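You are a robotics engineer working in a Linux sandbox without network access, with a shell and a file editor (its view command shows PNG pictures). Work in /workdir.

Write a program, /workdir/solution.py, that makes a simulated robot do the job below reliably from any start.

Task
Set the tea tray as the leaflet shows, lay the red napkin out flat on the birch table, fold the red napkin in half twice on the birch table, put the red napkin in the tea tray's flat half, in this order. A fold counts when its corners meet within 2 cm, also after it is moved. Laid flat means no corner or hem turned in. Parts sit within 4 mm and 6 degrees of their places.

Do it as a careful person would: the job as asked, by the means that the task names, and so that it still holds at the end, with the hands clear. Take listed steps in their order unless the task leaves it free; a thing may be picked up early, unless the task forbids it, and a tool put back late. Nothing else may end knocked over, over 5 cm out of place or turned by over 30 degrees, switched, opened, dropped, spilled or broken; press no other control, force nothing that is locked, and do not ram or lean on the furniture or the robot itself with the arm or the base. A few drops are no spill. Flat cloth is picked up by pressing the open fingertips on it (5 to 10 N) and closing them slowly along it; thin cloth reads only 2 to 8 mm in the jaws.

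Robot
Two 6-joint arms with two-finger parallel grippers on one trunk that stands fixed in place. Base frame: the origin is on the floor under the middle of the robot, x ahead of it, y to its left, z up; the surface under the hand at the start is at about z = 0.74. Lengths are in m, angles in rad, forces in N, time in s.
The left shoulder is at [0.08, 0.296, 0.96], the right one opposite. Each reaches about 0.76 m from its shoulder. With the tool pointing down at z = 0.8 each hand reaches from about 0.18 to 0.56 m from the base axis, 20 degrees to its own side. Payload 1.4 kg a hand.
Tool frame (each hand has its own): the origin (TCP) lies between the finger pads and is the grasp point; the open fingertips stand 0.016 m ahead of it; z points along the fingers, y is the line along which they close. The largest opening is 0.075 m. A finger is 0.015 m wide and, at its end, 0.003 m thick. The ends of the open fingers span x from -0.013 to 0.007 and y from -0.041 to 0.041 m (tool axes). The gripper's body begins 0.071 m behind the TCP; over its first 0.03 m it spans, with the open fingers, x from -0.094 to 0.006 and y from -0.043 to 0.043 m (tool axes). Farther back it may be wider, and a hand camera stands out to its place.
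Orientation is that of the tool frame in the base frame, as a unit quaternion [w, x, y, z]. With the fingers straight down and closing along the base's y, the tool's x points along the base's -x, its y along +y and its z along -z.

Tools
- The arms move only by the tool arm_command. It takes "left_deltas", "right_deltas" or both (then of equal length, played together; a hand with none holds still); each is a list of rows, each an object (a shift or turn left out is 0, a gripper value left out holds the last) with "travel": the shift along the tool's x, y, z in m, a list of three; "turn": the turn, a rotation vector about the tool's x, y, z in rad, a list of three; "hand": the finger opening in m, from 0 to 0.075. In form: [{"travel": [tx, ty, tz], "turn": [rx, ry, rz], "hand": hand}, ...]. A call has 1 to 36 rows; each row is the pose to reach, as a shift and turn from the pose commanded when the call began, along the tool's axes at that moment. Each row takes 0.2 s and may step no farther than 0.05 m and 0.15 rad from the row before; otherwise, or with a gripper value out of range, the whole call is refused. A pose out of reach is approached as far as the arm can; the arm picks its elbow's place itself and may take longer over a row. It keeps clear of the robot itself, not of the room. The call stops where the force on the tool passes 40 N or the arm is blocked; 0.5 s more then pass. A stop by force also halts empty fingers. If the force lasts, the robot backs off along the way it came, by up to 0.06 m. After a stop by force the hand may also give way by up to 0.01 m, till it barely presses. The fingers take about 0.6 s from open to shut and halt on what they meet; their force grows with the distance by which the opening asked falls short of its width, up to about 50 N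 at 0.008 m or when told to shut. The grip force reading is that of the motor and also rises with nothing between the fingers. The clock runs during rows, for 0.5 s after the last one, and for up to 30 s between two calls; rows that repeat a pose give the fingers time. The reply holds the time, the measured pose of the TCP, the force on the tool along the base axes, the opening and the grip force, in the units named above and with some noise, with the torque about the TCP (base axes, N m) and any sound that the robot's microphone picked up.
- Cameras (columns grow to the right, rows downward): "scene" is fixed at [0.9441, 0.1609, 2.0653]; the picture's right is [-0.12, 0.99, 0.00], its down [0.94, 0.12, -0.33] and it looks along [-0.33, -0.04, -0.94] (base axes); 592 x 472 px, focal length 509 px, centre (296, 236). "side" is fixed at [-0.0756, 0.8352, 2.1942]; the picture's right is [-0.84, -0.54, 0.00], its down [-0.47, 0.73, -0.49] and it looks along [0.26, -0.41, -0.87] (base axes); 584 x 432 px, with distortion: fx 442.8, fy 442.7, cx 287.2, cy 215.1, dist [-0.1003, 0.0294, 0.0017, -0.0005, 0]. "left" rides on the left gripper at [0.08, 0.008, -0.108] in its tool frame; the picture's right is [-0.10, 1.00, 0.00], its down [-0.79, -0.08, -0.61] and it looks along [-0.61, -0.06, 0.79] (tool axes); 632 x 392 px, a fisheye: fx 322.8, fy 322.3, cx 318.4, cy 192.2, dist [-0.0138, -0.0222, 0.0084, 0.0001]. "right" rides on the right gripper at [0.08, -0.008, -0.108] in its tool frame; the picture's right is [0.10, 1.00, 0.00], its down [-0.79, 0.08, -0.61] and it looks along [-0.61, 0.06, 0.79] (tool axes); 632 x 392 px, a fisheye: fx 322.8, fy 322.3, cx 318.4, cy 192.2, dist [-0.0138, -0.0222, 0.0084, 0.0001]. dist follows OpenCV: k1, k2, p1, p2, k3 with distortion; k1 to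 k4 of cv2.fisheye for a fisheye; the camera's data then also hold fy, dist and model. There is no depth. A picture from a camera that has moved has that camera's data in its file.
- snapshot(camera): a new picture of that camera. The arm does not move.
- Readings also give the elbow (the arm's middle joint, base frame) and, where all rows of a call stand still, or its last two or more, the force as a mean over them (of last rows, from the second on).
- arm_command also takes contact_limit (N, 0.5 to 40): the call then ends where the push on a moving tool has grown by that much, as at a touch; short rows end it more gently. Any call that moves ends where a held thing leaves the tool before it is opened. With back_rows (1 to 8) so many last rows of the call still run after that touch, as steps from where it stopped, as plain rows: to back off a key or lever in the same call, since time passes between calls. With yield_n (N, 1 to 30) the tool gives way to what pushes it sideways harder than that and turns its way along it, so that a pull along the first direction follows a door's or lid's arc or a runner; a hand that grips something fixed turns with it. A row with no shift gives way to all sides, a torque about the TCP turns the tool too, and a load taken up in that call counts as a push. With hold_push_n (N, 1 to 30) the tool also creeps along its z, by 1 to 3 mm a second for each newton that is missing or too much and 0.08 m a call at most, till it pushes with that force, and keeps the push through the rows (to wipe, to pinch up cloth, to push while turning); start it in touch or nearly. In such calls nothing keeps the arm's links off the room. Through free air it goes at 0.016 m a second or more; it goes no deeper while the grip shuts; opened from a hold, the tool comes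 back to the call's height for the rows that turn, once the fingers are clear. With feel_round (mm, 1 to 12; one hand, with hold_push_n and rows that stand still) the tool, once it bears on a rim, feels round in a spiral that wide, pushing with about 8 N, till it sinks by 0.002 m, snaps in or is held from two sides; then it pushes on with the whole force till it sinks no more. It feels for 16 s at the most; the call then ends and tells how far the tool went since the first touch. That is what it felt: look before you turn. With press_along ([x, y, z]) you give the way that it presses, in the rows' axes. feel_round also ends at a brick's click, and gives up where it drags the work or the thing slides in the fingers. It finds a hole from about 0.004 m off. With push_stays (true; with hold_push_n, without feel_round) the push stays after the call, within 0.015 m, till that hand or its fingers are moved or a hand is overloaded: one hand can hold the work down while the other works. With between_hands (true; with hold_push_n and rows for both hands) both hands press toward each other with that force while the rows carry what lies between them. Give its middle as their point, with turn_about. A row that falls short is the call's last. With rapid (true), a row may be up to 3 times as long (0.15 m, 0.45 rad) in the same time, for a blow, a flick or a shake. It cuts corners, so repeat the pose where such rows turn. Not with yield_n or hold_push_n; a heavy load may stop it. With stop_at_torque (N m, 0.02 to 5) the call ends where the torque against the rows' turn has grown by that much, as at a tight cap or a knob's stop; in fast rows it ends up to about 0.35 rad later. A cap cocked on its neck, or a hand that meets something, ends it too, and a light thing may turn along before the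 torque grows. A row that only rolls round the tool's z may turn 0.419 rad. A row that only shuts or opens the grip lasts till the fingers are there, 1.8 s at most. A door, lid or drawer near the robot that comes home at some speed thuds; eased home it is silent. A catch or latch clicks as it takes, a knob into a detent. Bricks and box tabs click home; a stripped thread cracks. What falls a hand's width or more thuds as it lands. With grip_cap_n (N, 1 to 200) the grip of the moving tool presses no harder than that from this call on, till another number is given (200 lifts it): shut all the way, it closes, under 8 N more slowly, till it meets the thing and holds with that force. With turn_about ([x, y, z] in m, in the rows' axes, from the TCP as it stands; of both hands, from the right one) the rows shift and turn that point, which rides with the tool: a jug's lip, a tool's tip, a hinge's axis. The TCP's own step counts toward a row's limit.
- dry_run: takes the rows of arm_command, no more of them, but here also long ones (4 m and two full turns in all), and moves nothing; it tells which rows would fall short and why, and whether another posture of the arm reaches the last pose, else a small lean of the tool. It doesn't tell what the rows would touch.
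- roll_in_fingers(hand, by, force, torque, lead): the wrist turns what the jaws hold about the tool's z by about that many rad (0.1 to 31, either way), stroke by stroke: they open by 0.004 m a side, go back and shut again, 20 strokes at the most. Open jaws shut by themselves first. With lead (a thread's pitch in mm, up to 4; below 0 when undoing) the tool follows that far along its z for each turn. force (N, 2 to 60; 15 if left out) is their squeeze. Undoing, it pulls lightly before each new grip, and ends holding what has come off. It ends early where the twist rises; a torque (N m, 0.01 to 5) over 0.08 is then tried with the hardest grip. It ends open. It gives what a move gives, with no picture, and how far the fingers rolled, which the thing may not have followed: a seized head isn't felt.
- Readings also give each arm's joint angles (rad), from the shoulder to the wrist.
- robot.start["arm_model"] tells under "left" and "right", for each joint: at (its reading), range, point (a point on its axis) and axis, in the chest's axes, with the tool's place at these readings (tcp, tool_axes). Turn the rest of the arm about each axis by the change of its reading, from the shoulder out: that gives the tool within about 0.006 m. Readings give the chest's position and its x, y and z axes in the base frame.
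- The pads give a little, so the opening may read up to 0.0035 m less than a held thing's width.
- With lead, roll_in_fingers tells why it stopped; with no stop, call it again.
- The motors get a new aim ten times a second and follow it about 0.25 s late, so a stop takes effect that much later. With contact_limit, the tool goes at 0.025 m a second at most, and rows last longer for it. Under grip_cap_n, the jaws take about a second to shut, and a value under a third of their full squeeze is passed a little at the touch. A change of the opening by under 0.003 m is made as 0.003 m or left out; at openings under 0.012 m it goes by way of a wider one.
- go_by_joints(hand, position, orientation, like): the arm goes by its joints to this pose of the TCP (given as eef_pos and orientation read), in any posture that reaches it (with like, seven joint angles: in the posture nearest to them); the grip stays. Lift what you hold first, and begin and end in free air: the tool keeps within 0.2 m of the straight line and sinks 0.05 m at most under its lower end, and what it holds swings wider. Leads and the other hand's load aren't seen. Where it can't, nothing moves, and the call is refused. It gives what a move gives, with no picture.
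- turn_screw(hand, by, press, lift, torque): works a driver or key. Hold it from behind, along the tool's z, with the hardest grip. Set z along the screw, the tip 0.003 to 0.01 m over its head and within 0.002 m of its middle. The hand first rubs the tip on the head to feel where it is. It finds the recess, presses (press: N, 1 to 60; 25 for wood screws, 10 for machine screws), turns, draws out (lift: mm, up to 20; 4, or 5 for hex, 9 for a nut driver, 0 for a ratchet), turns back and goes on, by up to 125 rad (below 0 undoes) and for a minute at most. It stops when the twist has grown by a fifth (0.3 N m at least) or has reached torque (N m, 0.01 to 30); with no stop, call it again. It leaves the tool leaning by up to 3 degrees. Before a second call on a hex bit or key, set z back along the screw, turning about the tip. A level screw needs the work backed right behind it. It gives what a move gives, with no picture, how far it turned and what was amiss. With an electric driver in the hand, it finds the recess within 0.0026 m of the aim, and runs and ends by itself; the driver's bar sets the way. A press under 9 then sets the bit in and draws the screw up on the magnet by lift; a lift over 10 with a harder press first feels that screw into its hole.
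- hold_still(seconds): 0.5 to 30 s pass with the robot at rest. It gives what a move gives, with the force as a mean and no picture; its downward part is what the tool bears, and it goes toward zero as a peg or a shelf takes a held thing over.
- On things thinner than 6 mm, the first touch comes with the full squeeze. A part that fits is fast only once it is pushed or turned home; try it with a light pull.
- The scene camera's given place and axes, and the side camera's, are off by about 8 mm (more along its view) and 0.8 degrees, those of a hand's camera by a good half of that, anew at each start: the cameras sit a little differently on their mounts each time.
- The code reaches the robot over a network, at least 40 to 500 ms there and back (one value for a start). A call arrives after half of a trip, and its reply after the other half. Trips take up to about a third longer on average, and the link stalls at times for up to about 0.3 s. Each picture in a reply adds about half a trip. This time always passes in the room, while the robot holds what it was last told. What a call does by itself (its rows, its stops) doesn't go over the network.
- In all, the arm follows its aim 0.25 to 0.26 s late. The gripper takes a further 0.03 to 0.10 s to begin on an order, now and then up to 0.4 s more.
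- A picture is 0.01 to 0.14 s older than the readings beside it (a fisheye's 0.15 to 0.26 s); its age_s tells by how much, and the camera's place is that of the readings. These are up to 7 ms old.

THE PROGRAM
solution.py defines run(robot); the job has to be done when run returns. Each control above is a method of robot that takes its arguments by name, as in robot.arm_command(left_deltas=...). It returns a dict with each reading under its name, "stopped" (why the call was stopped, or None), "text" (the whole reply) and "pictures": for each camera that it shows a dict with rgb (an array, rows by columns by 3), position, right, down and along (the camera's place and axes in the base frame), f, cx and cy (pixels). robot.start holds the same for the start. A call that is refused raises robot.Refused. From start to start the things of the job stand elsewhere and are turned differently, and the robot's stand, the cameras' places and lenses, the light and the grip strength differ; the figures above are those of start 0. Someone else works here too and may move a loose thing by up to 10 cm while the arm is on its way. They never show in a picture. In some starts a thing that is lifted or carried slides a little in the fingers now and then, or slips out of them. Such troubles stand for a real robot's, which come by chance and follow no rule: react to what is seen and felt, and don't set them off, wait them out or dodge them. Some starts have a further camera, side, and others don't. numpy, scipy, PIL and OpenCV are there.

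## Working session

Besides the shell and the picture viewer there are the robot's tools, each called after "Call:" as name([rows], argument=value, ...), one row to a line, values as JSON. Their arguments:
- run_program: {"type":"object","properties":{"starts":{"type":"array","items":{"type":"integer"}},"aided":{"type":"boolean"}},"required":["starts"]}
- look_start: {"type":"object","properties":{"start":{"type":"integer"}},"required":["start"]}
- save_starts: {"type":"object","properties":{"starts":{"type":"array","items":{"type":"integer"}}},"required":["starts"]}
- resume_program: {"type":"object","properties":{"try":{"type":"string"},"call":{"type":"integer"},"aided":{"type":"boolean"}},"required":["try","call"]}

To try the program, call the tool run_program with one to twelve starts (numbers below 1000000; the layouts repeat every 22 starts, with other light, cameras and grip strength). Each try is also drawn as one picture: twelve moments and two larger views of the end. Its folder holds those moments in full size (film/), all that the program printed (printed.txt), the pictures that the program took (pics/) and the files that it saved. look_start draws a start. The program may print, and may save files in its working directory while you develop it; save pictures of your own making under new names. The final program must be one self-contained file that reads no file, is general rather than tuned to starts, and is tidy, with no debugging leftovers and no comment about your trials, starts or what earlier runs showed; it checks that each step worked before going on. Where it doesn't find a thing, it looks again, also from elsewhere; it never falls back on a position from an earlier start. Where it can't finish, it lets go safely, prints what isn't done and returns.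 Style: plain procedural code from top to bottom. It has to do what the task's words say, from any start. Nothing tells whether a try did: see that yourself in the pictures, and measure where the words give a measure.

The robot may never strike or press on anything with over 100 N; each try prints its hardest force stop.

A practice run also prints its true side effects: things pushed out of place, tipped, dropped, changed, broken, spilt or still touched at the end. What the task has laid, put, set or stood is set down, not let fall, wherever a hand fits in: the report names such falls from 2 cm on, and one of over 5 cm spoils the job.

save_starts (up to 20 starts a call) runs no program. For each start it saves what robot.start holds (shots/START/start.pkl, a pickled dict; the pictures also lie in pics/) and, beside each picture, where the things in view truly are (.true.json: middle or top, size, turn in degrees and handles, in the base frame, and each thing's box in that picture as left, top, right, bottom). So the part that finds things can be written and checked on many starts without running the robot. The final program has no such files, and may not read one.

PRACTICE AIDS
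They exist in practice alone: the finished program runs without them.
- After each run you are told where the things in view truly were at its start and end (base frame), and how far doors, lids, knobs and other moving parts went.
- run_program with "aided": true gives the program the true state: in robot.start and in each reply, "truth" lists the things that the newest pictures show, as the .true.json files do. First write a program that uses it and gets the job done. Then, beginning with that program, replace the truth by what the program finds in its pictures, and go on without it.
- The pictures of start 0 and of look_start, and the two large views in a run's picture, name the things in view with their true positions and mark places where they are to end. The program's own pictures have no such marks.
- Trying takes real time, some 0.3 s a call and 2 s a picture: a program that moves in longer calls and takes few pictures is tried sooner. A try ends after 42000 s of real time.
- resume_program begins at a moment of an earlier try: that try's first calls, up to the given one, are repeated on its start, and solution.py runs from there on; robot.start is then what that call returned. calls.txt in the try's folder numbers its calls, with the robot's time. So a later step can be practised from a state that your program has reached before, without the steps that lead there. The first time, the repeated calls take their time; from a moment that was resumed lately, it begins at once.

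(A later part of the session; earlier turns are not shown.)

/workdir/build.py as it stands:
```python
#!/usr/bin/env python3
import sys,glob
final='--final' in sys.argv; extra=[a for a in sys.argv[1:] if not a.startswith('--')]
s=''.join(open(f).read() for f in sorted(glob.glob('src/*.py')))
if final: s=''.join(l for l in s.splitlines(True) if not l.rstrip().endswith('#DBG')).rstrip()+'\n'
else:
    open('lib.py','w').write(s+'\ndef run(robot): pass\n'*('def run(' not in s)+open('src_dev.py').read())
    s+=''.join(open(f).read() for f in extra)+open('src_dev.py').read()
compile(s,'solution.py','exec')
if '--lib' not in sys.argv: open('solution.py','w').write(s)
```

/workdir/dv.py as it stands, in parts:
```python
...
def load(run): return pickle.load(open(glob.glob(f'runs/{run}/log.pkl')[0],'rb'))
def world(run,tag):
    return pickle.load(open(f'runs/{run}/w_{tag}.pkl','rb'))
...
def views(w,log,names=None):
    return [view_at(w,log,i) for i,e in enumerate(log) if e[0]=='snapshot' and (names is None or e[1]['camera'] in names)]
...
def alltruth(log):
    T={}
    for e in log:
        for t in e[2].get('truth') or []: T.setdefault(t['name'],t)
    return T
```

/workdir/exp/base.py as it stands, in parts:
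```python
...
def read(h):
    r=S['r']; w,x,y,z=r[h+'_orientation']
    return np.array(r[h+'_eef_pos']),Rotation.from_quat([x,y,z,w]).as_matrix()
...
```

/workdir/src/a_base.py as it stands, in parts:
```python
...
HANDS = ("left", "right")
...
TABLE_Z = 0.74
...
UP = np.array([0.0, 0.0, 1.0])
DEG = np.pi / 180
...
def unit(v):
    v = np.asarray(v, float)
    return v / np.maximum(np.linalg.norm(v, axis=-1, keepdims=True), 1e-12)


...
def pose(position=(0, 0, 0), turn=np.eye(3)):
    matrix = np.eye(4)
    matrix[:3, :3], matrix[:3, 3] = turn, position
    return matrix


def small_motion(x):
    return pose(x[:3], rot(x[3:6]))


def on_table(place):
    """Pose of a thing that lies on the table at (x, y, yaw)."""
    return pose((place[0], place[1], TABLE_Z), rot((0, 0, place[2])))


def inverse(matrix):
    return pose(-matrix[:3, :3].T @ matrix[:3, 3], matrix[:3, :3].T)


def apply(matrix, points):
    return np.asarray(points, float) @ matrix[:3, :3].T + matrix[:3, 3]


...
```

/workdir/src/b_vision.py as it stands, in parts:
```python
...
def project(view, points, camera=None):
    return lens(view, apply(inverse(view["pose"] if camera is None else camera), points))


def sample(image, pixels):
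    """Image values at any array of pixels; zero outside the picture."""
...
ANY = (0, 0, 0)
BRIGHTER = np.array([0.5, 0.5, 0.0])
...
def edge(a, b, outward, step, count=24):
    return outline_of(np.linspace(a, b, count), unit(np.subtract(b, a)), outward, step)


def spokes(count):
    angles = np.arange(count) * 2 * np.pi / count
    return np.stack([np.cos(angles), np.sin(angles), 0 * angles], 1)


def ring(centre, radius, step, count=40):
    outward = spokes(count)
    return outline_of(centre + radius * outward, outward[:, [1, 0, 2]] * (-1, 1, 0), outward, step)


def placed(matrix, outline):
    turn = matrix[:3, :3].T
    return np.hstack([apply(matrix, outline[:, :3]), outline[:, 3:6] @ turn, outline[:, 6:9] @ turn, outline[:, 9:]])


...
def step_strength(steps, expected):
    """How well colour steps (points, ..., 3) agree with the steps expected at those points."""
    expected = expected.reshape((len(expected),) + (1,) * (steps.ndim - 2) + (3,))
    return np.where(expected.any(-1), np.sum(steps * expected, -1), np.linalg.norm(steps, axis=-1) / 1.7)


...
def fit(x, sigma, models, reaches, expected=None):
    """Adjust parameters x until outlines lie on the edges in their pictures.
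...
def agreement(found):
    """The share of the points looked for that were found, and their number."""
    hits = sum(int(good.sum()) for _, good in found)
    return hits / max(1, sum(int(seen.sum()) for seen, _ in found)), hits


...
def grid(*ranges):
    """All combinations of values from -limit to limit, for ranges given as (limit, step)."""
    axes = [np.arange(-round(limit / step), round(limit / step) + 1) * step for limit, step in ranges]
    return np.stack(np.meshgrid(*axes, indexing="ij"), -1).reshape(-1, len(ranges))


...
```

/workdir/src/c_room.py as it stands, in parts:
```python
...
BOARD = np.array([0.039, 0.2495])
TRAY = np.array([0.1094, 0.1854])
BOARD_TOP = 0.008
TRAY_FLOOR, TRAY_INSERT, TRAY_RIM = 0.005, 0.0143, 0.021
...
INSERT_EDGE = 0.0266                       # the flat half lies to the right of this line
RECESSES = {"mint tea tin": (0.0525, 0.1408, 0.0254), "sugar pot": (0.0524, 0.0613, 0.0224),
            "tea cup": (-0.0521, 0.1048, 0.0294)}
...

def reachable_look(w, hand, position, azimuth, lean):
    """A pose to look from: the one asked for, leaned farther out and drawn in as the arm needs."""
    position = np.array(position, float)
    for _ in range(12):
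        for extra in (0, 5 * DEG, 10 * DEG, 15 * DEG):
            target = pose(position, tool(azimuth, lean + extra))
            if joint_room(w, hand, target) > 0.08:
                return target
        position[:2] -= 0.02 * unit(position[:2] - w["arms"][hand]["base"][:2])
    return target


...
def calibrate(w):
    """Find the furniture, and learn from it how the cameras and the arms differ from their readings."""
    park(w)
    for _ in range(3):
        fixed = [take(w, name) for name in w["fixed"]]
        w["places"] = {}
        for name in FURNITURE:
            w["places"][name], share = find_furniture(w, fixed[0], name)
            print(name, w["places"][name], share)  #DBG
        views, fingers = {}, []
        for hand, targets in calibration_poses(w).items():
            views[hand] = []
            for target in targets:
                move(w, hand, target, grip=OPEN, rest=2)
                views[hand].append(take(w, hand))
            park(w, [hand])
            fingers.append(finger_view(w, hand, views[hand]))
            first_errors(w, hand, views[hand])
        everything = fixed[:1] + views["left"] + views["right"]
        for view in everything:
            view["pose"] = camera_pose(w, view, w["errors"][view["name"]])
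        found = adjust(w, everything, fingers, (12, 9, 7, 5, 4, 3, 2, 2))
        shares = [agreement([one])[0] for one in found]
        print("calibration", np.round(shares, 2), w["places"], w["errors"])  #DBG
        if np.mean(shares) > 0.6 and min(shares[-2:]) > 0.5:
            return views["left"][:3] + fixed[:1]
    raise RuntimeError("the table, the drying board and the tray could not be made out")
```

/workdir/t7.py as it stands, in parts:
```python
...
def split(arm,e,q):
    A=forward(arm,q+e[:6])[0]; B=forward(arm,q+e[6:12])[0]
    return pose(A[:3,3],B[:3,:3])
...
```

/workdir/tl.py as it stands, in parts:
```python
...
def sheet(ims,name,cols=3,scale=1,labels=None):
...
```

```bash
cd /workdir && cat src/d_parts.py && cat src_dev.py && cat dv.py && cat exp/p1.py exp/c1.py
```

```text
# ---------------------------------------------------------------- seeing the parts
# A part is a stack of drums (radius, foot, top) on its own z axis. "bore" is the radius of its opening; "grip" is
# the radius by which it is held and how low the fingertips may go; "step" is the colour step at its silhouette.

REDDER, BLUER = (1.0, 0.0, 0.0), (0.0, 0.3, 1.0)
PARTS = {
    "mint tea tin": {"drums": [(0.024, 0, 0.046), (0.0245, 0.046, 0.06)], "grip": (0.0245, 0.028), "step": REDDER},
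    "sugar pot": {"drums": [(0.021, 0, 0.044)], "bore": 0.018, "grip": (0.021, 0.02), "step": ANY},
    "sugar pot lid": {"drums": [(0.0165, 0, 0.008), (0.0215, 0.008, 0.018)], "grip": (0.0215, 0.008), "step": BLUER,
                      "on": "sugar pot", "sinks": 0.008},
    "tea cup": {"drums": [(0.028, 0, 0.072)], "bore": 0.025, "grip": (0.028, 0.036), "step": REDDER},
    "tea infuser": {"drums": [(0.0235, 0, 0.046), (0.029, 0.046, 0.054)], "bore": 0.022, "grip": (0.029, 0.045),
                    "step": ANY, "on": "tea cup", "sinks": 0.046},
    "cup lid": {"drums": [(0.0205, 0, 0.008), (0.029, 0.008, 0.013), (0.008, 0.018, 0.03)], "grip": (0.008, 0.019),
                "step": REDDER, "on": "tea infuser", "sinks": 0.008},
}


def height(name):
    return PARTS[name]["drums"][-1][2]


def part_outline(name, frame, eye):
    """A part's rims and sides, for the part at pose `frame`; some of them lie behind the part itself."""
    part, edges = PARTS[name], []
    x, y, _ = apply(inverse(frame), eye)
    for radius, foot, top in part["drums"]:
        count = 16 if radius < 0.01 else 40
        rims = np.vstack([ring(UP * top, radius, part["step"], count), ring(UP * foot, radius, part["step"], count)])
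        rims[:count][rims[:count, 6:8] @ (x, y) > radius, 9:] = ANY
        edges.append(rims)
        for side in (-1, 1):
            angle = np.arctan2(y, x) + side * np.arccos(min(1.0, radius / (np.hypot(x, y) + 1e-9)))
            outward = np.array([np.cos(angle), np.sin(angle), 0])
            edges.append(edge(radius * outward + UP * (foot + 0.002), radius * outward + UP * (top - 0.002), outward,
                              part["step"], int((top - foot) / 0.004) + 1))
    if "bore" in part:
        edges.append(ring(UP * height(name), part["bore"], BRIGHTER))
    return placed(frame, np.vstack(edges))


def drums_of(frames):
    return [(frame,) + drum for name, frame in frames.items() for drum in PARTS[name]["drums"]]


def insert_drums(tray):
    """The tray's insert, as far as it hides what stands in its recesses."""
    return [(on_table(tray) @ pose((x, y, 0)), radius + 0.003, 0, TRAY_INSERT) for x, y, radius in RECESSES.values()]


def nudged(name, frame, x):
    """A part's pose after a shift (3) and a tilt (2) about its top."""
    return frame @ pose(UP * height(name)) @ small_motion(np.r_[x, 0]) @ pose(-UP * height(name))


def move_tray(w, place):
    """Note a new place of the tray, and of the parts that are set in it."""
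    motion = on_table(place) @ inverse(on_table(w["places"]["tray"]))
    w["parts"].update({name: motion @ w["parts"][name] for name in w["set"]})
    w["places"]["tray"] = place


def look(w, hand, loose=None, held=None, reaches=(10, 7, 5, 3, 2, 2)):
    """Take a picture with a hand's camera, and correct by it the hand's pose, the tray's place and parts' poses.

    `loose` gives for parts that stand somewhere how far they may be off; `held` names the part in this hand.
    Returns for the tray and for each of these parts how well it fits the picture.
    """
    view, loose = take(w, hand), loose or {}
    in_camera = inverse(w["mounts"][hand] @ small_motion(w["errors"][hand][15:]))
    names = list(loose) + ([held] if held else [])
    sigma = [[0.003] * 3, [0.008] * 3, (0.002, 0.002, 0.01)] + [[loose[name]] * 3 + [loose[name] * 15] * 2 for name in loose]
    sigma = np.concatenate(sigma + ([(0.004, 0.0007, 0.004, 0.012, 0.1)] if held else []))
    start = w["local"][hand] @ view["pose"] if w.get("looked from") == hand else view["pose"]

    def state(x):
        camera, frames = view["pose"] @ small_motion(x[:6]), dict(w["parts"])
        for index, name in enumerate(names):
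            frame = camera @ in_camera @ w["held"] if name == held else frames[name]
            frames[name] = nudged(name, frame, x[9 + 5 * index:14 + 5 * index])
        return camera, dict(w["places"], tray=w["places"]["tray"] + x[6:9]), frames

    def furniture_model(which):
        def model(x):
            camera, places, frames = state(x)
            return camera, room_outline(places, camera, which), drums_of(frames)
        return view, range(9), model

    def part_model(index, name):
        def model(x):
            camera, places, frames = state(x)
            return camera, part_outline(name, frames[name], camera[:3, 3]), drums_of(frames) + insert_drums(places["tray"])
        seen_by = view
        if name == held and PARTS[name]["grip"][0] > 0.01:
            seen_by = dict(view, free=np.pad(np.ones_like(view["free"])[4:-4, 4:-4], 4))
        return seen_by, np.r_[0:6, 9 + 5 * index:14 + 5 * index], model

    models = [furniture_model(["tray"])] + [part_model(*entry) for entry in enumerate(names)]
    x, covariance, found = fit(np.zeros(len(sigma)), sigma, models + [furniture_model(["table", "board"])], reaches)
    camera, places, frames = state(x)
    fits = {name: agreement([one])[0] for name, one in zip(["tray"] + names, found)}
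    print("  look", len(w["robot"].log) - 1, {k: round(v, 2) for k, v in fits.items()}, np.round(x * 1000, 1))  #DBG
    w["local"][hand] = camera @ inverse(view["pose"])
    move_tray(w, places["tray"])
    w["parts"].update({name: frames[name] for name in names})
    if held:
        w["held"] = inverse(camera @ in_camera) @ frames[held]
    return fits


# ---------------------------------------------------------------- planning grasps

PLATE = (0.178, 0.8, 0.895)                # the robot's own plate: front, underside, top


def hand_points(width):
    """Points on the fingers, the gripper's body, its camera and the wrist, in the tool frame."""
    camera = box_corners((0.074, 0.102), (-0.023, 0.023), (-0.104, -0.132))
    stalk = box_corners((0.0, 0.08), (-0.012, 0.012), (-0.11, -0.13))
    wrist = box_corners((-0.08, -0.005), (-0.035, 0.035), (-0.1, -0.2))
    shares = np.linspace(0, 0.5, 3)[:, None, None, None]
    return np.vstack([(solid[:, None] * shares + solid[None] * (1 - shares)).reshape(-1, 3)
                      for solid in hand_solids(width) + [camera, stalk, wrist]])


def clearance(w, points, but=()):
    """How far points keep from the table, the tray, the robot's plate and the parts."""
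    tray = apply(inverse(on_table(w["places"]["tray"])), points)
    gaps = [points[:, 2] - TABLE_Z,
            np.maximum(np.max(np.abs(tray[:, :2]) - TRAY, 1), tray[:, 2] - TRAY_INSERT),
            np.maximum(points[:, 0] - PLATE[0], np.maximum(PLATE[1] - points[:, 2], points[:, 2] - PLATE[2])) - 0.005]
    for name, frame in w["parts"].items():
        if name not in but:
            local = apply(inverse(frame), points)
            widest = max(radius for radius, _, _ in PARTS[name]["drums"])
            gaps.append(np.maximum(np.hypot(local[:, 0], local[:, 1]) - widest, local[:, 2] - height(name)))
    return np.min(gaps)


def facing(frame, azimuth):
    """A round part's pose, turned about its own axis so that its x axis points toward `azimuth`."""
    side = unit(np.cross(frame[:3, 2], (np.cos(azimuth), np.sin(azimuth), 0)))
    return pose(frame[:3, 3], np.c_[np.cross(side, frame[:3, 2]), side, frame[:3, 2]])


def grip_of(name, lean):
    """The tool's pose in a part's frame when it holds the part at this lean."""
    axes = tool(0, lean)
    on_axis = np.array([0.0005 + 0.004 * np.clip(lean / (35 * DEG), 0, 1), 0, TIP])
    lowest = max((0.007 - on_axis[0]) * np.sin(lean), 0.006 * np.sin(-lean))
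    return pose(UP * (PARTS[name]["grip"][1] + lowest) - axes @ on_axis, axes)


def backed(target, by):
    return target @ pose((0, 0, -by))


def goal_of(w, name):
    """Where a part belongs, and how deep it goes in."""
    if name in RECESSES:
        return on_table(w["places"]["tray"]) @ pose(RECESSES[name][:2] + (TRAY_FLOOR,)), TRAY_INSERT - TRAY_FLOOR
    below, sinks = PARTS[name]["on"], PARTS[name]["sinks"]
    return w["parts"][below] @ pose(UP * (height(below) - sinks)), sinks


def best_azimuth(w, hand, name, frame, grip, rise, but):
    """The side from which to hold a part at `frame`, and a mark for it: below 0 it can't be done."""
    radial = np.arctan2(*(frame[:3, 3] - w["arms"][hand]["base"])[1::-1])
    points, best = hand_points(min(OPEN, 2 * PARTS[name]["grip"][0] + 0.016)), (-np.inf, 0.0)
    for turn in np.array([0, 15, -15, 30, -30, 45, -45, 60, -60, 75, -75, 90, -90]) * DEG:
        target = facing(frame, radial + turn) @ grip
        room = min(joint_room(w, hand, step) for step in (target, shifted(target, UP * rise), backed(target, 0.04)))
        gap = clearance(w, apply(target, points), but)
        mark = min(1.0, room / 0.15, (gap - 0.003) / 0.009) - 0.12 * abs(turn)
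        best = max(best, (mark, radial + turn))
        if best[0] >= 1 - 0.12 * abs(turn):
            break
    return best


def plan_move(w, hand, name, goal, depth):
    """The lean and the azimuths with which a part is best taken and set down."""
    plans = []
    for lean in np.arange(0, 56, 5) * DEG:
        grip = grip_of(name, lean)
        stack = [name, PARTS[name].get("on"), PARTS.get(PARTS[name].get("on"), {}).get("on")]
        marks, azimuths = zip(best_azimuth(w, hand, name, w["parts"][name], grip, 0.04, [name]),
                              best_azimuth(w, hand, name, goal, grip, depth + 0.025, stack))
        plans.append((min(marks) + 0.1 * max(marks) - 0.2 * abs(lean - 15 * DEG), lean) + azimuths)
    print("  plan", name, np.round(max(plans)[0], 2), np.round(np.array(max(plans)[1:]) / DEG))  #DBG
    return max(plans)

# ---- dev wrapper
import pickle, sys, os, traceback, time
np.set_printoptions(precision=4,suppress=True,linewidth=170)
class Logged:
    def __init__(s,robot): s.r=robot; s.start=robot.start; s.Refused=robot.Refused; s.log=[('start',{},dict(robot.start))]; s.truth={}; s.note(robot.start); s.t=0
    def note(s,r):
        for t in r.get('truth') or []: s.truth[t['name']]=t
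        s.t=r.get('t',getattr(s,'t',0))
    def __getattr__(s,name):
        def call(**kw):
            r=getattr(s.r,name)(**kw); s.log.append((name,kw,r)); s.note(r)
            x=[l[:230] for l in r['text'].split('\n') if not l.startswith(('left_','right_','chest','t:','left joints allow','right joints allow','taken','stops so far','head pan'))]
            if x and 'changed by as much as was asked' not in x[0]: print('  !!',len(s.log)-1,r.get('t'),x)
            return r
        return call
def checkpoint(w,tag):
    pickle.dump({k:v for k,v in w.items() if k!='robot'},open(f'w_{tag}.pkl','wb')); print('CHECKPOINT',tag,'call',len(w['robot'].log)-1,'t',w['robot'].t)
def restore(robot,path):
    w=pickle.load(open(path,'rb')); w['robot']=robot; return w
def truth(w,name): return w['robot'].truth.get(name)
def start_number(): return int(os.getcwd().split('start')[-1].split('_')[0])
_run=run
def run(robot):
    out=sys.stdout; sys.stdout=open('dbg.txt','w',buffering=1); robot=Logged(robot)
    try: _run(robot)
    except Exception: traceback.print_exc(file=sys.stdout); print('CRASH',traceback.format_exc()[-300:],file=out)
    finally:
        for e in robot.log:
            for p in (e[2].get('pictures') or {}).values():
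                if isinstance(p.get('rgb'),np.ndarray): p['jpg']=None
        pickle.dump(robot.log,open('log.pkl','wb')); sys.stdout=out
import pickle,cv2,numpy as np,glob,json
from lib import *
from tl import sheet
np.set_printoptions(precision=4,suppress=True,linewidth=170)
def load(run): return pickle.load(open(glob.glob(f'runs/{run}/log.pkl')[0],'rb'))
def world(run,tag):
    return pickle.load(open(f'runs/{run}/w_{tag}.pkl','rb'))
class One:
    def __init__(s,r): s.r=r
    def snapshot(s,camera): return s.r
def view_at(w,log,i):
    j=max(k for k in range(i) if 'left_eef_pos' in log[k][2])
    w['reading']=log[j][2]; w['robot']=One(log[i][2])
    v=take(w,log[i][1]['camera']); v['call']=i; v['truth']={t['name']:t for t in log[i][2].get('truth') or []}
    return v
def views(w,log,names=None):
    return [view_at(w,log,i) for i,e in enumerate(log) if e[0]=='snapshot' and (names is None or e[1]['camera'] in names)]
def draw(view,outline,good=None,scale=2,camera=None,im=None,color=None):
    if im is None: im=cv2.resize(np.clip(view['rgb'],0,255).astype(np.uint8),None,fx=scale,fy=scale,interpolation=cv2.INTER_CUBIC)
    px=project(view,outline[:,:3],camera)
    for k,p in enumerate(px):
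        if abs(p).max()<3000:
            c=color or ((0,255,0) if good is None or good[k] else (255,0,255))
            cv2.circle(im,tuple(np.round(((p+.5)*scale-.5)*16).astype(int)),16,c,-1,cv2.LINE_AA,4)
    return im
def alltruth(log):
    T={}
    for e in log:
        for t in e[2].get('truth') or []: T.setdefault(t['name'],t)
    return T
def from_truth(w,name):
    t=truth(w,name); b=truth(w,'drying board'); G=on_table(w['places']['board'])@inverse(on_table(np.r_[b['centre'][:2],0]))
    return G@pose(np.array(t['centre'])-UP*height(name)/2)
def run(robot):
    w=make_world(robot); w['set']=[]
    calibrate(w)
    checkpoint(w,'cal')
    w['parts']={n:from_truth(w,n) for n in PARTS}
    h='left'
    for name in PARTS:
        print('==',name)
        home=w['parts'][name]
        m,lean,az,_=plan_move(w,h,name,home,0.01)
        g=grip_of(name,lean); T=facing(w['parts'][name],az)@g
        wd=min(OPEN,2*PARTS[name]['grip'][0]+0.02)
        move(w,h,shifted(T,UP*0.13),shifted(backed(T,0.04),UP*.02),grip=OPEN,rest=2)
        look(w,h,{name:0.008})
        T=facing(w['parts'][name],az)@g
        move(w,h,backed(T,0.03),backed(T,0.005),speed=.08,grip=wd,rest=2)
        look(w,h,{name:0.002})
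        w['parts'][name]=facing(w['parts'][name],az); T=w['parts'][name]@g
        move(w,h,T,speed=.05); settle(w,{h:T})
        set_grip(w,h,0,grip_cap_n=25)
        print('width',opening(w,h),w['reading']['left_grip_force'])
        w['held']=inverse(hand_pose(w,h))@w['parts'][name]
        move(w,h,shifted(T,UP*0.03),speed=.08,rest=2)
        look(w,h,held=name)
        print('truth',truth(w,name),w['parts'][name][:3,3])
        show=pose((0.36,0.13,0.93),tool(0,lean))
        move(w,h,shifted(T,UP*0.13),show,rest=1)
        c=apply(show@w['held'],UP*height(name)/2)
        R=tool(90*DEG,45*DEG); cam=c-np.array([0,.2,0.0]); 
        move(w,'right',pose(cam-R@np.array([.08,-.008,-.108]),R),rest=3)
        take(w,'right'); take(w,h); print('shown',len(robot.log)-2); pickle.dump(hand_pose(w,h)@w['held'],open(f'shown_{name}.pkl','wb'))
        move(w,'right',shifted(aim(w,'right'),(0,-.1,0)))
        move(w,h,shifted(T,UP*0.13),shifted(T,UP*0.01)); move(w,h,T,speed=.03,rest=1)
        set_grip(w,h,wd); w['parts'][name]=home
        move(w,h,backed(T,.04),shifted(T,UP*0.13))
def run(robot):
    w=make_world(robot)
    calibrate(w)
    checkpoint(w,'cal')
```

```bash
cd /workdir && cat tl.py t8.py t2.py | head -120; cat > t14.py <<'EOF'
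from dv import *
ims=[]
for s in (1,6):
    log=load(f'010_start{s}'); w=world(f'010_start{s}','cal')
    V=views(w,log)
    print([(v['name'],v['call']) for v in V])
    L=[v for v in V if v['name']=='left']
    ims+= [v['rgb'].astype(np.uint8) for v in L[:3]]
sheet(ims,'a',3,1.0)
T=alltruth(log)
for k,t in T.items(): print(k,t)
EOF
python3 t14.py
```

```text
import pickle,cv2,numpy as np,glob,json
np.set_printoptions(precision=4,suppress=True,linewidth=160)
def load(run):
    return pickle.load(open(glob.glob(f'runs/{run}*/log.pkl')[0],'rb'))
def snaps(run): return [e for e in load(run) if e[0]=='snap']
def sheet(ims,name,cols=3,scale=1,labels=None):
    ims=[np.ascontiguousarray(i[:,:,::-1]) for i in ims]
    h=max(i.shape[0] for i in ims); w=max(i.shape[1] for i in ims)
    out=np.zeros((h*((len(ims)+cols-1)//cols),w*cols,3),np.uint8)
    for k,i in enumerate(ims):
        cv2.putText(i,str(labels[k] if labels else k),(5,20),0,0.6,(0,255,255),2)
        out[k//cols*h:k//cols*h+i.shape[0],k%cols*w:k%cols*w+i.shape[1]]=i
    cv2.imwrite('v/'+name+'.png',cv2.resize(out,None,fx=scale,fy=scale,interpolation=cv2.INTER_AREA if scale<1 else cv2.INTER_CUBIC))
from dv import *
import sys
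NAMES=['mint tea tin','sugar pot','sugar pot lid','tea cup','tea infuser','cup lid']
def crop(v,c,size=.11,n=250):
    # perspective re-render looking at c, upright
    e=v['pose'][:3,3]; z=unit(c-e); x=unit(np.cross(z,UP)); y=np.cross(z,x); g=np.linspace(-size/2,size/2,n)
    P=c+g[None,:,None]*x+g[:,None,None]*y
    px=project(v,P).astype(np.float32)
    return np.clip(cv2.remap(v['rgb'],px,None,cv2.INTER_CUBIC),0,255).astype(np.uint8)
if __name__=='__main__':
  ims=[]
  for run,idx in (('008_start2',(0,1,2,8)),('008_start7',(0,1,2,6))):
    log=load(run); w=world(run,'cal'); T=alltruth(log); vs=views(w,log,HANDS)
    G=on_table(w['places']['board'])@inverse(on_table(np.r_[T['drying board']['centre'][:2],0]))
    for n in NAMES: print(T[n])
    for i in idx:
        for n in NAMES: ims.append(crop(vs[i],apply(G,T[n]['centre'])))
  sheet(ims,'a',cols=6)
from dv import *
import lib,sys,time
def recal(run):
    log=load(run); w0=world(run,'cal')
    class R: start=log[0][2]
    w=make_world(R)
    vs=views(w,log,('scene','left','right'))[:14]
    w['places']={}
    for name in FURNITURE: w['places'][name],s=find_furniture(w,vs[0],name)
    V={h:[v for v in vs if v['name']==h] for h in HANDS}; F=[]
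    for h in HANDS:
        F.append(finger_view(w,h,V[h])); first_errors(w,h,V[h])
    for v in vs: v['pose']=camera_pose(w,v,w['errors'][v['name']])
    found=adjust(w,vs,F,(12,9,7,5,4,3,2,2))
    T=alltruth(log)
    print(run,np.round([agreement([f])[0] for f in found],2))
    for n,t in zip(FURNITURE,('birch table','drying board','wooden tea tray')):
        c=T[t].get('centre') or T[t].get('top'); print('  ',n,np.round((w['places'][n][:2]-c[:2])*1000,1),round(w['places'][n][2]/DEG-T[t]['yaw']-90,2))
    print('  ',w['errors']['left'],'\n  ',w['errors']['right'])
    return w,vs,F
if __name__=='__main__':
  for s in (0,2,7,18):
    t=time.time(); w,vs,F=recal(f'008_start{s}'); print(time.time()-t)
    pickle.dump({k:v for k,v in w.items() if k!='robot'},open(f'runs/008_start{s}/w_cal.pkl','wb'))
[('scene', 2), ('side', 3), ('left', 5), ('left', 7), ('left', 9), ('left', 11), ('left', 13), ('left', 15), ('left', 17), ('right', 20), ('right', 22), ('right', 24), ('right', 26), ('right', 28), ('right', 30)]
[('scene', 2), ('side', 3), ('left', 5), ('left', 7), ('left', 9), ('left', 11), ('left', 13), ('left', 15), ('left', 17), ('right', 20), ('right', 22), ('right', 24), ('right', 26), ('right', 28), ('right', 30)]
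wooden tea tray {'name': 'wooden tea tray', 'centre': [0.61, 0.33, 0.751], 'size': [0.37, 0.22, 0.022], 'yaw': -90.0, 'tilt': 0, 'foot_top_z': [0.74, 0.762]}
tea cup {'name': 'tea cup', 'centre': [0.418, 0.569, 0.784], 'size': [0.056, 0.056, 0.072], 'yaw': 83.0, 'tilt': 0, 'foot_top_z': [0.748, 0.82]}
mint tea tin {'name': 'mint tea tin', 'centre': [0.469, 0.303, 0.775], 'size': [0.049, 0.049, 0.06], 'yaw': 174.0, 'tilt': 15, 'foot_top_z': [0.739, 0.811]}
sugar pot {'name': 'sugar pot', 'centre': [0.415, 0.204, 0.77], 'size': [0.042, 0.042, 0.044], 'yaw': -90.0, 'tilt': 0, 'foot_top_z': [0.748, 0.792]}
tea infuser {'name': 'tea infuser', 'centre': [0.383, 0.462, 0.775], 'size': [0.058, 0.058, 0.054], 'yaw': -169.0, 'tilt': 0, 'foot_top_z': [0.748, 0.802]}
cup lid {'name': 'cup lid', 'centre': [0.362, 0.288, 0.76], 'size': [0.058, 0.058, 0.03], 'yaw': -29.0, 'tilt': 16, 'foot_top_z': [0.734, 0.785]}
sugar pot lid {'name': 'sugar pot lid', 'centre': [0.367, 0.085, 0.754], 'size': [0.043, 0.043, 0.018], 'yaw': -91.0, 'tilt': 22, 'foot_top_z': [0.735, 0.773]}
red napkin {'name': 'red napkin', 'centre': [0.483, -0.254, 0.759], 'corners': [[0.4, -0.351, 0.749], [0.498, -0.401, 0.766], [0.546, -0.15, 0.754], [0.389, -0.182, 0.741]], 'top_z': 0.795, 'own_corners': [[0.546, -0.15, 0.754], [0.512, -0.265, 0.741], [0.498, -0.401, 0.766], [0.389, -0.182, 0.741]], 'lies_open': 0.32}
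birch table {'name': 'birch table', 'top': [0.73, 0.17, 0.74], 'size': [1.18, 0.78], 'yaw': -90.0}
tea tray's flat half {'name': "tea tray's flat half", 'top': [0.61, 0.254, 0.745], 'size': [0.2, 0.204], 'yaw': -90.0}
drying board {'name': 'drying board', 'centre': [0.415, 0.34, 0.744], 'size': [0.5, 0.08, 0.008], 'yaw': -90.0, 'tilt': 0, 'foot_top_z': [0.74, 0.748]}
moisture meter {'name': 'moisture meter', 'centre': [0.35, -0.617, 0.91], 'size': [0.235, 0.048, 0.02], 'yaw': 90.0, 'tilt': 0, 'foot_top_z': [0.9, 0.92]}
copper watering jug {'name': 'copper watering jug', 'centre': [0.138, -0.681, 0.962], 'size': [0.149, 0.1, 0.125], 'yaw': -70.0, 'tilt': 0, 'foot_top_z': [0.9, 1.025]}
soaking bowl {'name': 'soaking bowl', 'centre': [-0.07, -0.63, 0.928], 'size': [0.144, 0.137, 0.056], 'yaw': 90.0, 'tilt': 0, 'foot_top_z': [0.9, 0.956]}
tea tray leaflet {'name': 'tea tray leaflet', 'centre': [0.863, 0.262, 0.873], 'size': [0.42, 0.193, 0.265], 'yaw': -82.0, 'tilt': 0, 'foot_top_z': [0.74, 1.005]}
seed jar lid {'name': 'seed jar lid', 'centre': [0.01, -0.8, 0.984], 'size': [0.058, 0.058, 0.012], 'yaw': 90.0, 'tilt': 0, 'foot_top_z': [0.978, 0.99]}
```

View /workdir/v/a.png

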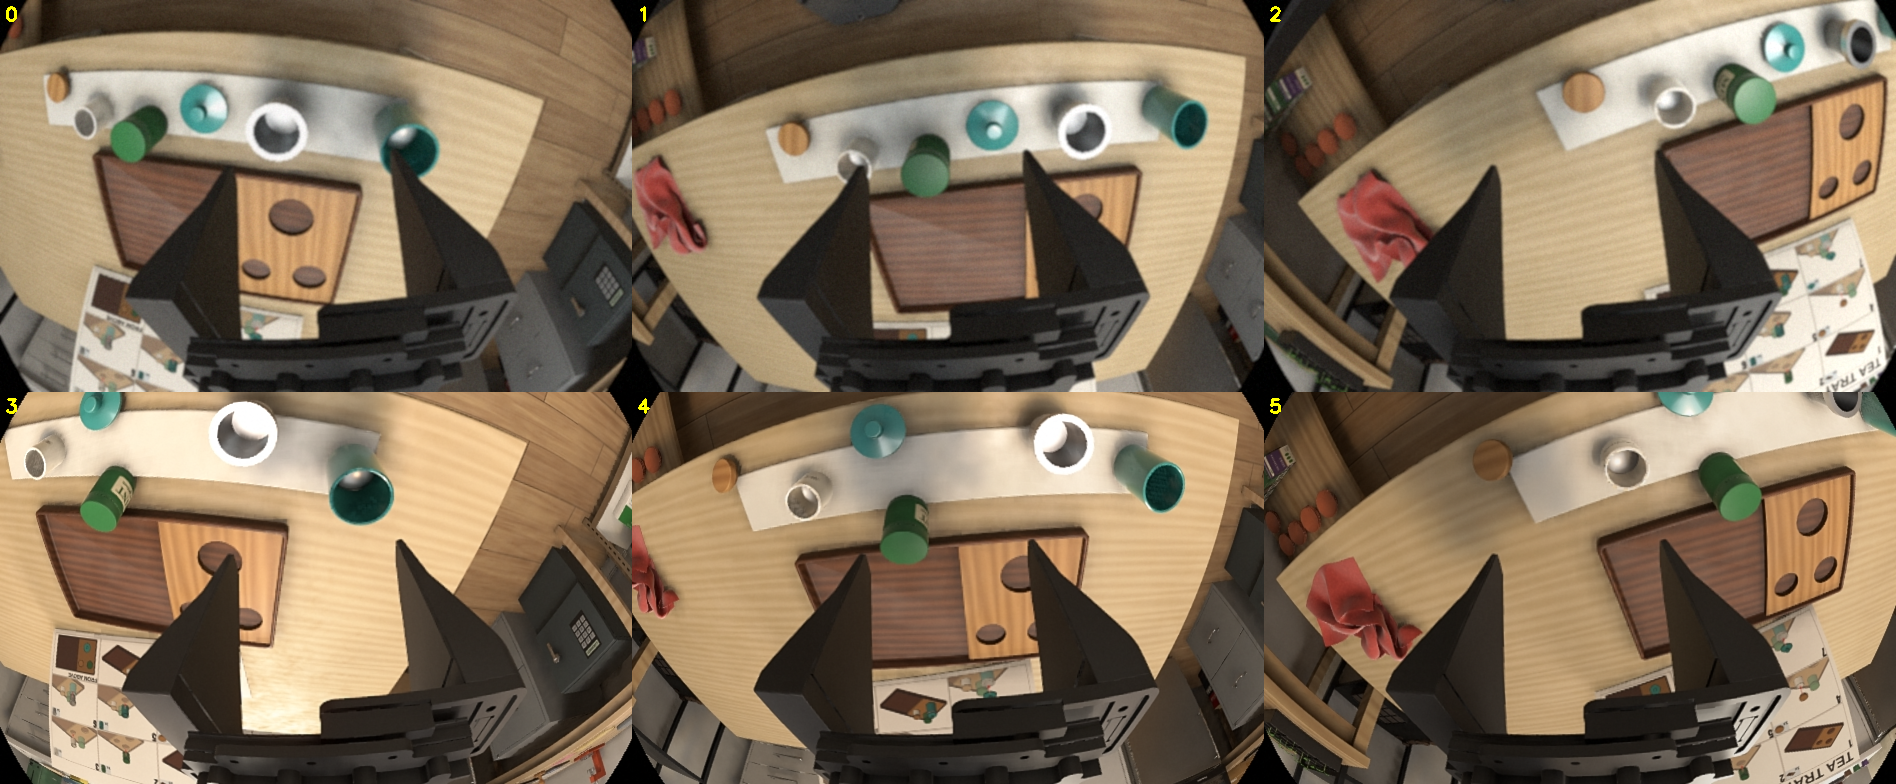

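```bash
cd /workdir && cp src/d_parts.py old_d_parts.py && cat > src/d_parts.py <<'EOF'


# ---------------------------------------------------------------- seeing the parts
# A part is a stack of drums (radius, foot, top) on its own z axis. "bore" is the radius of its opening; "grip" is
# the radius by which it is held and how low the fingertips may go; "step" is the colour step at its silhouette;
# "tint" is its colour beside the table's, with the leeway.

REDDER, BLUER = (1.0, 0.0, 0.0), (0.0, 0.3, 1.0)
GREEN, TEAL = (-0.55, -0.12, 0.45, 0.24), (-0.8, 0.2, 0.55, 0.2)
BAMBOO, WHITE = (0.17, -0.18, 0.13, 0.17), (-0.1, 0.2, 0.11, 0.16)
PARTS = {
    "mint tea tin": {"drums": [(0.0244, 0.0005, 0.06)], "grip": (0.0244, 0.028), "step": REDDER, "tint": GREEN},
    "sugar pot": {"drums": [(0.021, 0.0015, 0.044)], "bore": 0.018, "grip": (0.021, 0.02), "step": ANY, "tint": WHITE},
    "sugar pot lid": {"drums": [(0.0165, 0.0015, 0.008), (0.0215, 0.008, 0.018)], "grip": (0.0215, 0.008),
                      "step": BLUER, "tint": BAMBOO, "on": "sugar pot", "sinks": 0.008},
    "tea cup": {"drums": [(0.028, 0.002, 0.072)], "bore": 0.025, "grip": (0.028, 0.036), "step": REDDER, "tint": TEAL},
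    "tea infuser": {"drums": [(0.0235, 0.0015, 0.042), (0.029, 0.042, 0.054)], "bore": 0.022, "grip": (0.029, 0.042),
                    "step": ANY, "tint": WHITE, "on": "tea cup", "sinks": 0.042},
    "cup lid": {"drums": [(0.0212, 0.0015, 0.007), (0.029, 0.007, 0.0115), (0.009, 0.019, 0.03)], "grip": (0.009, 0.019),
                "step": REDDER, "tint": TEAL, "on": "tea infuser", "sinks": 0.007},
}
PLAINEST_FIRST = ("mint tea tin", "tea cup", "cup lid", "sugar pot lid", "tea infuser", "sugar pot")


def height(name):
    return PARTS[name]["drums"][-1][2]


def widest(name):
    """Radius and top of a part's widest drum."""
    radius, _, top = max(PARTS[name]["drums"])
    return radius, top


def part_outline(name, frame, eye):
    """A part's rims and sides, for the part at pose `frame`; some of them lie behind the part itself."""
    part, edges = PARTS[name], []
    x, y, _ = apply(inverse(frame), eye)
    for radius, foot, top in part["drums"]:
        count = 16 if radius < 0.01 else 40
        rims = np.vstack([ring(UP * top, radius, part["step"], count), ring(UP * foot, radius, part["step"], count)])
        rims[:count][rims[:count, 6:8] @ (x, y) > radius, 9:] = ANY
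        edges.append(rims)
        for side in (-1, 1):
            angle = np.arctan2(y, x) + side * np.arccos(min(1.0, radius / (np.hypot(x, y) + 1e-9)))
            outward = np.array([np.cos(angle), np.sin(angle), 0])
            edges.append(edge(radius * outward + UP * (foot + 0.002), radius * outward + UP * (top - 0.002), outward,
                              part["step"], int((top - foot) / 0.004) + 1))
    if "bore" in part:
        edges.append(ring(UP * height(name), part["bore"], BRIGHTER))
    return placed(frame, np.vstack(edges))


def drums_of(frames):
    return [(frame,) + drum for name, frame in frames.items() for drum in PARTS[name]["drums"]]


def insert_drums(tray):
    """The tray's insert, as far as it hides what stands in its recesses."""
    return [(on_table(tray) @ pose((x, y, 0)), radius + 0.003, 0, TRAY_INSERT) for x, y, radius in RECESSES.values()]


def at_each(frames, points):
    """The same points of a thing, for each of many poses of it."""
    return points @ frames[:, :3, :3].swapaxes(1, 2) + frames[:, None, :3, 3]


def resting_poses(w, name, spots):
    """The poses in which a part can rest with its foot over these spots: upright, or leaning off the board."""
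    board, foot = on_table(w["places"]["board"]), PARTS[name]["drums"][0][0] - 0.0015
    spots = np.c_[spots, np.full(len(spots), TABLE_Z)]
    local = apply(inverse(board), spots)[:, :2]
    beyond = np.abs(local) - BOARD
    inside = beyond.max(1) <= 0
    outward = np.where(inside[:, None], beyond == beyond.max(1, keepdims=True), np.maximum(beyond, 0))
    off = np.where(inside, beyond.max(1), np.linalg.norm(outward, axis=1))
    downhill = np.cross(UP, unit(outward * np.sign(local)) @ board[:3, :2].T)
    lean = np.arctan(BOARD_TOP / np.maximum(off + 0.95 * foot, 0.01))
    tray = apply(inverse(on_table(w["places"]["tray"])), spots)[:, :2]
    level = np.where(np.all(np.abs(tray) < TRAY, 1), np.where(tray[:, 1] > INSERT_EDGE, TRAY_INSERT, TRAY_FLOOR),
                     np.where(off < 0.003, BOARD_TOP, 0))
    frames = np.tile(np.eye(4), (2, len(spots), 1, 1))
    frames[1, :, :3, :3] = Rotation.from_rotvec(downhill * lean[:, None]).as_matrix()
    frames[:, :, :3, 3] = spots + np.array([level, foot * np.sin(lean)])[:, :, None] * UP
    return frames[np.array([(off < 0.003) | (off > foot - 0.003), (off > -0.01) & (off < foot + 0.002)])]


def tint_share(w, view, name, frames):
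    """For each pose of a part: how much of its top has its colour in a picture, and how much of it shows."""
    radius, top = widest(name)
    pixels = project(view, at_each(frames, np.vstack([0.85 * radius * spokes(8), 0.5 * radius * spokes(5)]) + UP * top))
    tint, shows = PARTS[name]["tint"], sample(view["free"], pixels)
    gaps = (sample(tints(w, view), pixels) - tint[:2]) / tint[2:]
    return np.mean(shows / (1 + np.sum(gaps ** 2, -1) ** 3), 1), shows.mean(1)


def rim_scores(view, name, frames, width):
    """For each pose of a part: how plainly its top rims show in a picture."""
    part, image = PARTS[name], np.log(view["rgb"] + 20)
    rims = [widest(name) + (ANY if "bore" in part else part["step"],)]
    rims += [(part["bore"], height(name), BRIGHTER)] if "bore" in part else []
    scores = []
    for radius, top, step in rims:
        inner, outer = (project(view, at_each(frames, (radius + by) * spokes(24) + UP * top)) for by in (-width, width))
        strength = step_strength((sample(image, outer) - sample(image, inner)).swapaxes(0, 1), np.tile(step, (24, 1)))
        scores.append(np.mean(np.clip(strength.T / 0.2, -0.5, 1) * sample(view["free"], outer), 1))
    return np.mean(scores, 0)


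def rest_sigma(frame):
    """How far a resting part may be from a pose that was found for it: shift (3) and tilt (2)."""
    leans = frame[2, 2] < np.cos(4 * DEG)
    return np.r_[0.004, 0.004, 0.001 if leans else 0.0003, [(3 if leans else 0.3) * DEG] * 2]


def nudged(frame, x):
    return frame @ small_motion(np.r_[x, 0])


def find_part(w, name, views, spots, others):
    """A part's pose among given spots by several pictures, and how well it fits them."""
    frames = resting_poses(w, name, spots)
    for other, frame in others.items():
        frames = frames[np.linalg.norm(frames[:, :2, 3] - frame[:2, 3], axis=1) > 0.8 * (widest(name)[0] + widest(other)[0])]
    share, shows = np.sum([tint_share(w, view, name, frames) for view in views], 0)
    share = share / np.maximum(shows, 1.5)
    frames, share = frames[share > 0.3], share[share > 0.3]
    scores = np.sqrt(share) * sum(rim_scores(view, name, frames, 0.002) for view in views if view["name"] in HANDS)
    best = (0.0, 0.0, None)
    for _ in range(4):
        if not len(frames) or scores.max() <= 0:
            break
        start = frames[scores.argmax()]

        def model_for(view):
            def model(x):
                frame = nudged(start, x)
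                return view["pose"], part_outline(name, frame, view["pose"][:3, 3]), drums_of({**others, name: frame})
            return view, range(5), model

        x, _, found = fit(np.zeros(5), rest_sigma(start), [model_for(view) for view in views if view["name"] in HANDS],
                          (4, 3, 2, 2))
        print("    candidate", name, np.round(start[:3, 3], 3), round(np.arccos(start[2, 2]) / DEG), round(scores.max(), 2), np.round(share[scores.argmax()], 2), np.round(agreement(found), 2))  #DBG
        best = max(best, (agreement(found)[0] * scores.max(), agreement(found)[0], nudged(start, x)), key=lambda b: b[0])
        like = (np.linalg.norm(frames[:, :2, 3] - start[:2, 3], axis=1) < 0.015) & (frames[:, :3, 2] @ start[:3, 2] > 0.985)
        scores[like] = 0
    return best[2], best[1]


def find_parts(w, views):
    """Find the parts that aren't set yet. Returns the names of those that weren't found."""
    table = w["places"]["table"]
    spots = apply(on_table(table), np.c_[grid((0.22, 0.003), (0.45, 0.003)) + (-0.18, 0.15), np.zeros(147 * 301)])[:, :2]
    w["parts"] = {name: w["parts"][name] for name in w["set"]}
    for name in PLAINEST_FIRST:
        if name not in w["set"]:
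            frame, share = find_part(w, name, views, spots, w["parts"])
            if share > 0.35:
                w["parts"][name] = frame
    return [name for name in PARTS if name not in w["parts"]]
EOF
cat >> src/b_vision.py <<'EOF'


def chroma(rgb):
    """Redness and blueness, whatever the brightness."""
    logs = np.log(rgb + 10)
    return logs[..., [0, 2]] - logs[..., 1:2]


def tints(w, view):
    """A picture's colours beside that of the table top."""
    if "tints" not in view:
        view["tints"] = chroma(cv2.GaussianBlur(view["rgb"], (0, 0), 0.8)) - w["table tint"][view["name"]]
    return view["tints"]
EOF
python3 - <<'EOF'
s=open('/workdir/src/c_room.py').read()
s=s.replace('''def reachable_look(''','''def table_tint(w, views):
    """The colour that one camera gives the table top."""
    spots = grid((0.36, 0.02), (0.56, 0.02), (0, 1))
    spots = apply(on_table(w["places"]["table"]), spots[spots[:, 0] < 0])
    seen = [(view, project(view, spots)) for view in views]
    colours = [sample(view["rgb"], pixels)[sample(view["free"], pixels) > 0.99] for view, pixels in seen]
    return np.median(chroma(np.vstack(colours)), 0).astype(np.float32)


def reachable_look(''')
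s=s.replace('''            return views["left"][:3] + fixed[:1]''','''            views[fixed[0]["name"]] = fixed[:1]
            w["table tint"] = {name: table_tint(w, views[name]) for name in views}
            return views["left"][:3] + fixed[:1]''')
open('/workdir/src/c_room.py','w').write(s)
EOF
./build.py --lib; cat > t15.py <<'EOF'
from dv import *
import sys,time,io,contextlib
def prep(run):
    log=load(run); w=world(run,'cal'); w.setdefault('local',{h:np.eye(4) for h in HANDS}); w['parts']={}; w['set']=[]
    V=views(w,log,('scene','left','right'))[:14]
    w['table tint']={n:table_tint(w,[v for v in V if v['name']==n]) for n in ('scene','left','right')}
    return log,w,V
def GG(w,T): return on_table(w['places']['board'])@inverse(on_table(np.r_[T['drying board']['centre'][:2],0]))
if __name__=='__main__':
  for run in sys.argv[1:]:
    log,w,V=prep(run); T=alltruth(log); G=GG(w,T); t=time.time()
    o=io.StringIO()
    with contextlib.redirect_stdout(o): miss=find_parts(w,V[1:4]+V[:1])
    print(run,'missing',miss,round(time.time()-t,1),'s')
    for n,f in w['parts'].items():
        e=(apply(f,UP*height(n)/2)-apply(G,T[n]['centre']))*1000; tilt=np.arccos(f[2,2])/DEG
        c=[l.split(']',1)[1].strip() for l in o.getvalue().split('\n') if 'candidate '+n+' [' in l]
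        if np.linalg.norm(e)>2.5 or abs(tilt-T[n]['tilt'])>3 or '-v' in sys.argv or len(sys.argv)<4: print('  ',n,np.round(e,1),round(tilt),T[n]['tilt'],c)
EOF
python3 t15.py 010_start6 010_start1
```

```text
010_start6 missing [] 4.0 s
   mint tea tin [-0.5 -3.1 -0.2] 18 15 ['0 1.4 0.89 [ 0.23 61.  ]', '17 0.95 0.84 [  0.45 122.  ]', '0 0.57 0.5 [ 0.14 37.  ]', '16 0.55 0.73 [ 0.28 76.  ]']
   tea cup [0.2 1.8 0. ] 0 0 ['0 1.76 0.87 [  0.64 174.  ]', '0 0.74 0.68 [ 0.22 60.  ]', '0 0.54 0.48 [ 0.17 47.  ]', '0 0.52 0.6 [ 0.09 24.  ]']
   cup lid [-0.3 -0.2 -1.2] 16 16 ['17 1.48 0.93 [  0.68 128.  ]', '0 0.63 0.82 [ 0.28 52.  ]', '0 0.6 0.56 [0.1 3. ]', '12 0.57 0.55 [0.14 7.  ]']
   sugar pot lid [ 0.4 -1.9 -1.2] 19 22 ['0 1.23 0.98 [ 0.52 73.  ]', '19 1.13 0.92 [ 0.47 67.  ]', '20 0.91 0.99 [  0.71 104.  ]', '31 0.91 0.79 [ 0.3 43. ]']
   tea infuser [-0.1  1.2  0.1] 0 0 ['0 1.59 0.82 [  0.7 192. ]', '0 0.88 0.88 [ 0.23 79.  ]', '0 0.81 0.88 [ 0.25 80.  ]', '0 0.68 0.83 [ 0.24 85.  ]']
   sugar pot [ 0.3 -0.7 -0.1] 0 0 ['0 2.3 0.98 [  0.81 279.  ]', '0 0.86 0.9 [ 0.24 86.  ]', '0 0.84 0.94 [ 0.28 90.  ]', '0 0.79 0.92 [ 0.23 79.  ]']
010_start1 missing [] 3.9 s
   mint tea tin [-0.6  0.1 -0. ] 0 0 ['0 0.83 0.95 [  0.63 172.  ]', '0 0.61 0.59 [ 0.18 48.  ]', '0 0.47 0.71 [ 0.2 55. ]', '0 0.46 0.42 [ 0.19 52.  ]']
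   tea cup [ 0.  3. -0.] 0 0 ['0 1.5 0.91 [  0.48 117.  ]', '0 0.86 0.33 [ 0.21 81.  ]', '0 0.8 0.42 [ 0.22 87.  ]', '0 0.75 0.31 [ 0.19 76.  ]']
   cup lid [-0.3  0.3 -0. ] 0 0 ['0 2.04 0.85 [  0.55 155.  ]', '0 0.7 0.46 [0.05 3.  ]', '0 0.52 0.54 [0.22 8.  ]', '0 0.5 0.64 [ 0.16 46.  ]']
   sugar pot lid [-0.2 -0.   0. ] 0 0 ['0 2.22 0.9 [  0.5 105. ]', '0 0.87 0.61 [ 0.43 56.  ]', '0 0.82 0.45 [ 0.26 55.  ]', '39 0.81 0.45 [ 0.26 56.  ]']
   tea infuser [0.5 1.6 0. ] 0 0 ['0 2.14 0.99 [  0.63 214.  ]', '0 1.15 0.81 [ 0.26 91.  ]', '0 0.91 0.85 [ 0.21 78.  ]', '0 0.8 0.87 [ 0.15 56.  ]']
   sugar pot [ 0.5  0.1 -0. ] 0 0 ['0 1.78 0.99 [  0.57 184.  ]', '0 1.28 0.88 [ 0.22 65.  ]', '0 1.07 0.95 [ 0.25 92.  ]', '0 0.89 0.47 [ 0.17 40.  ]']
```

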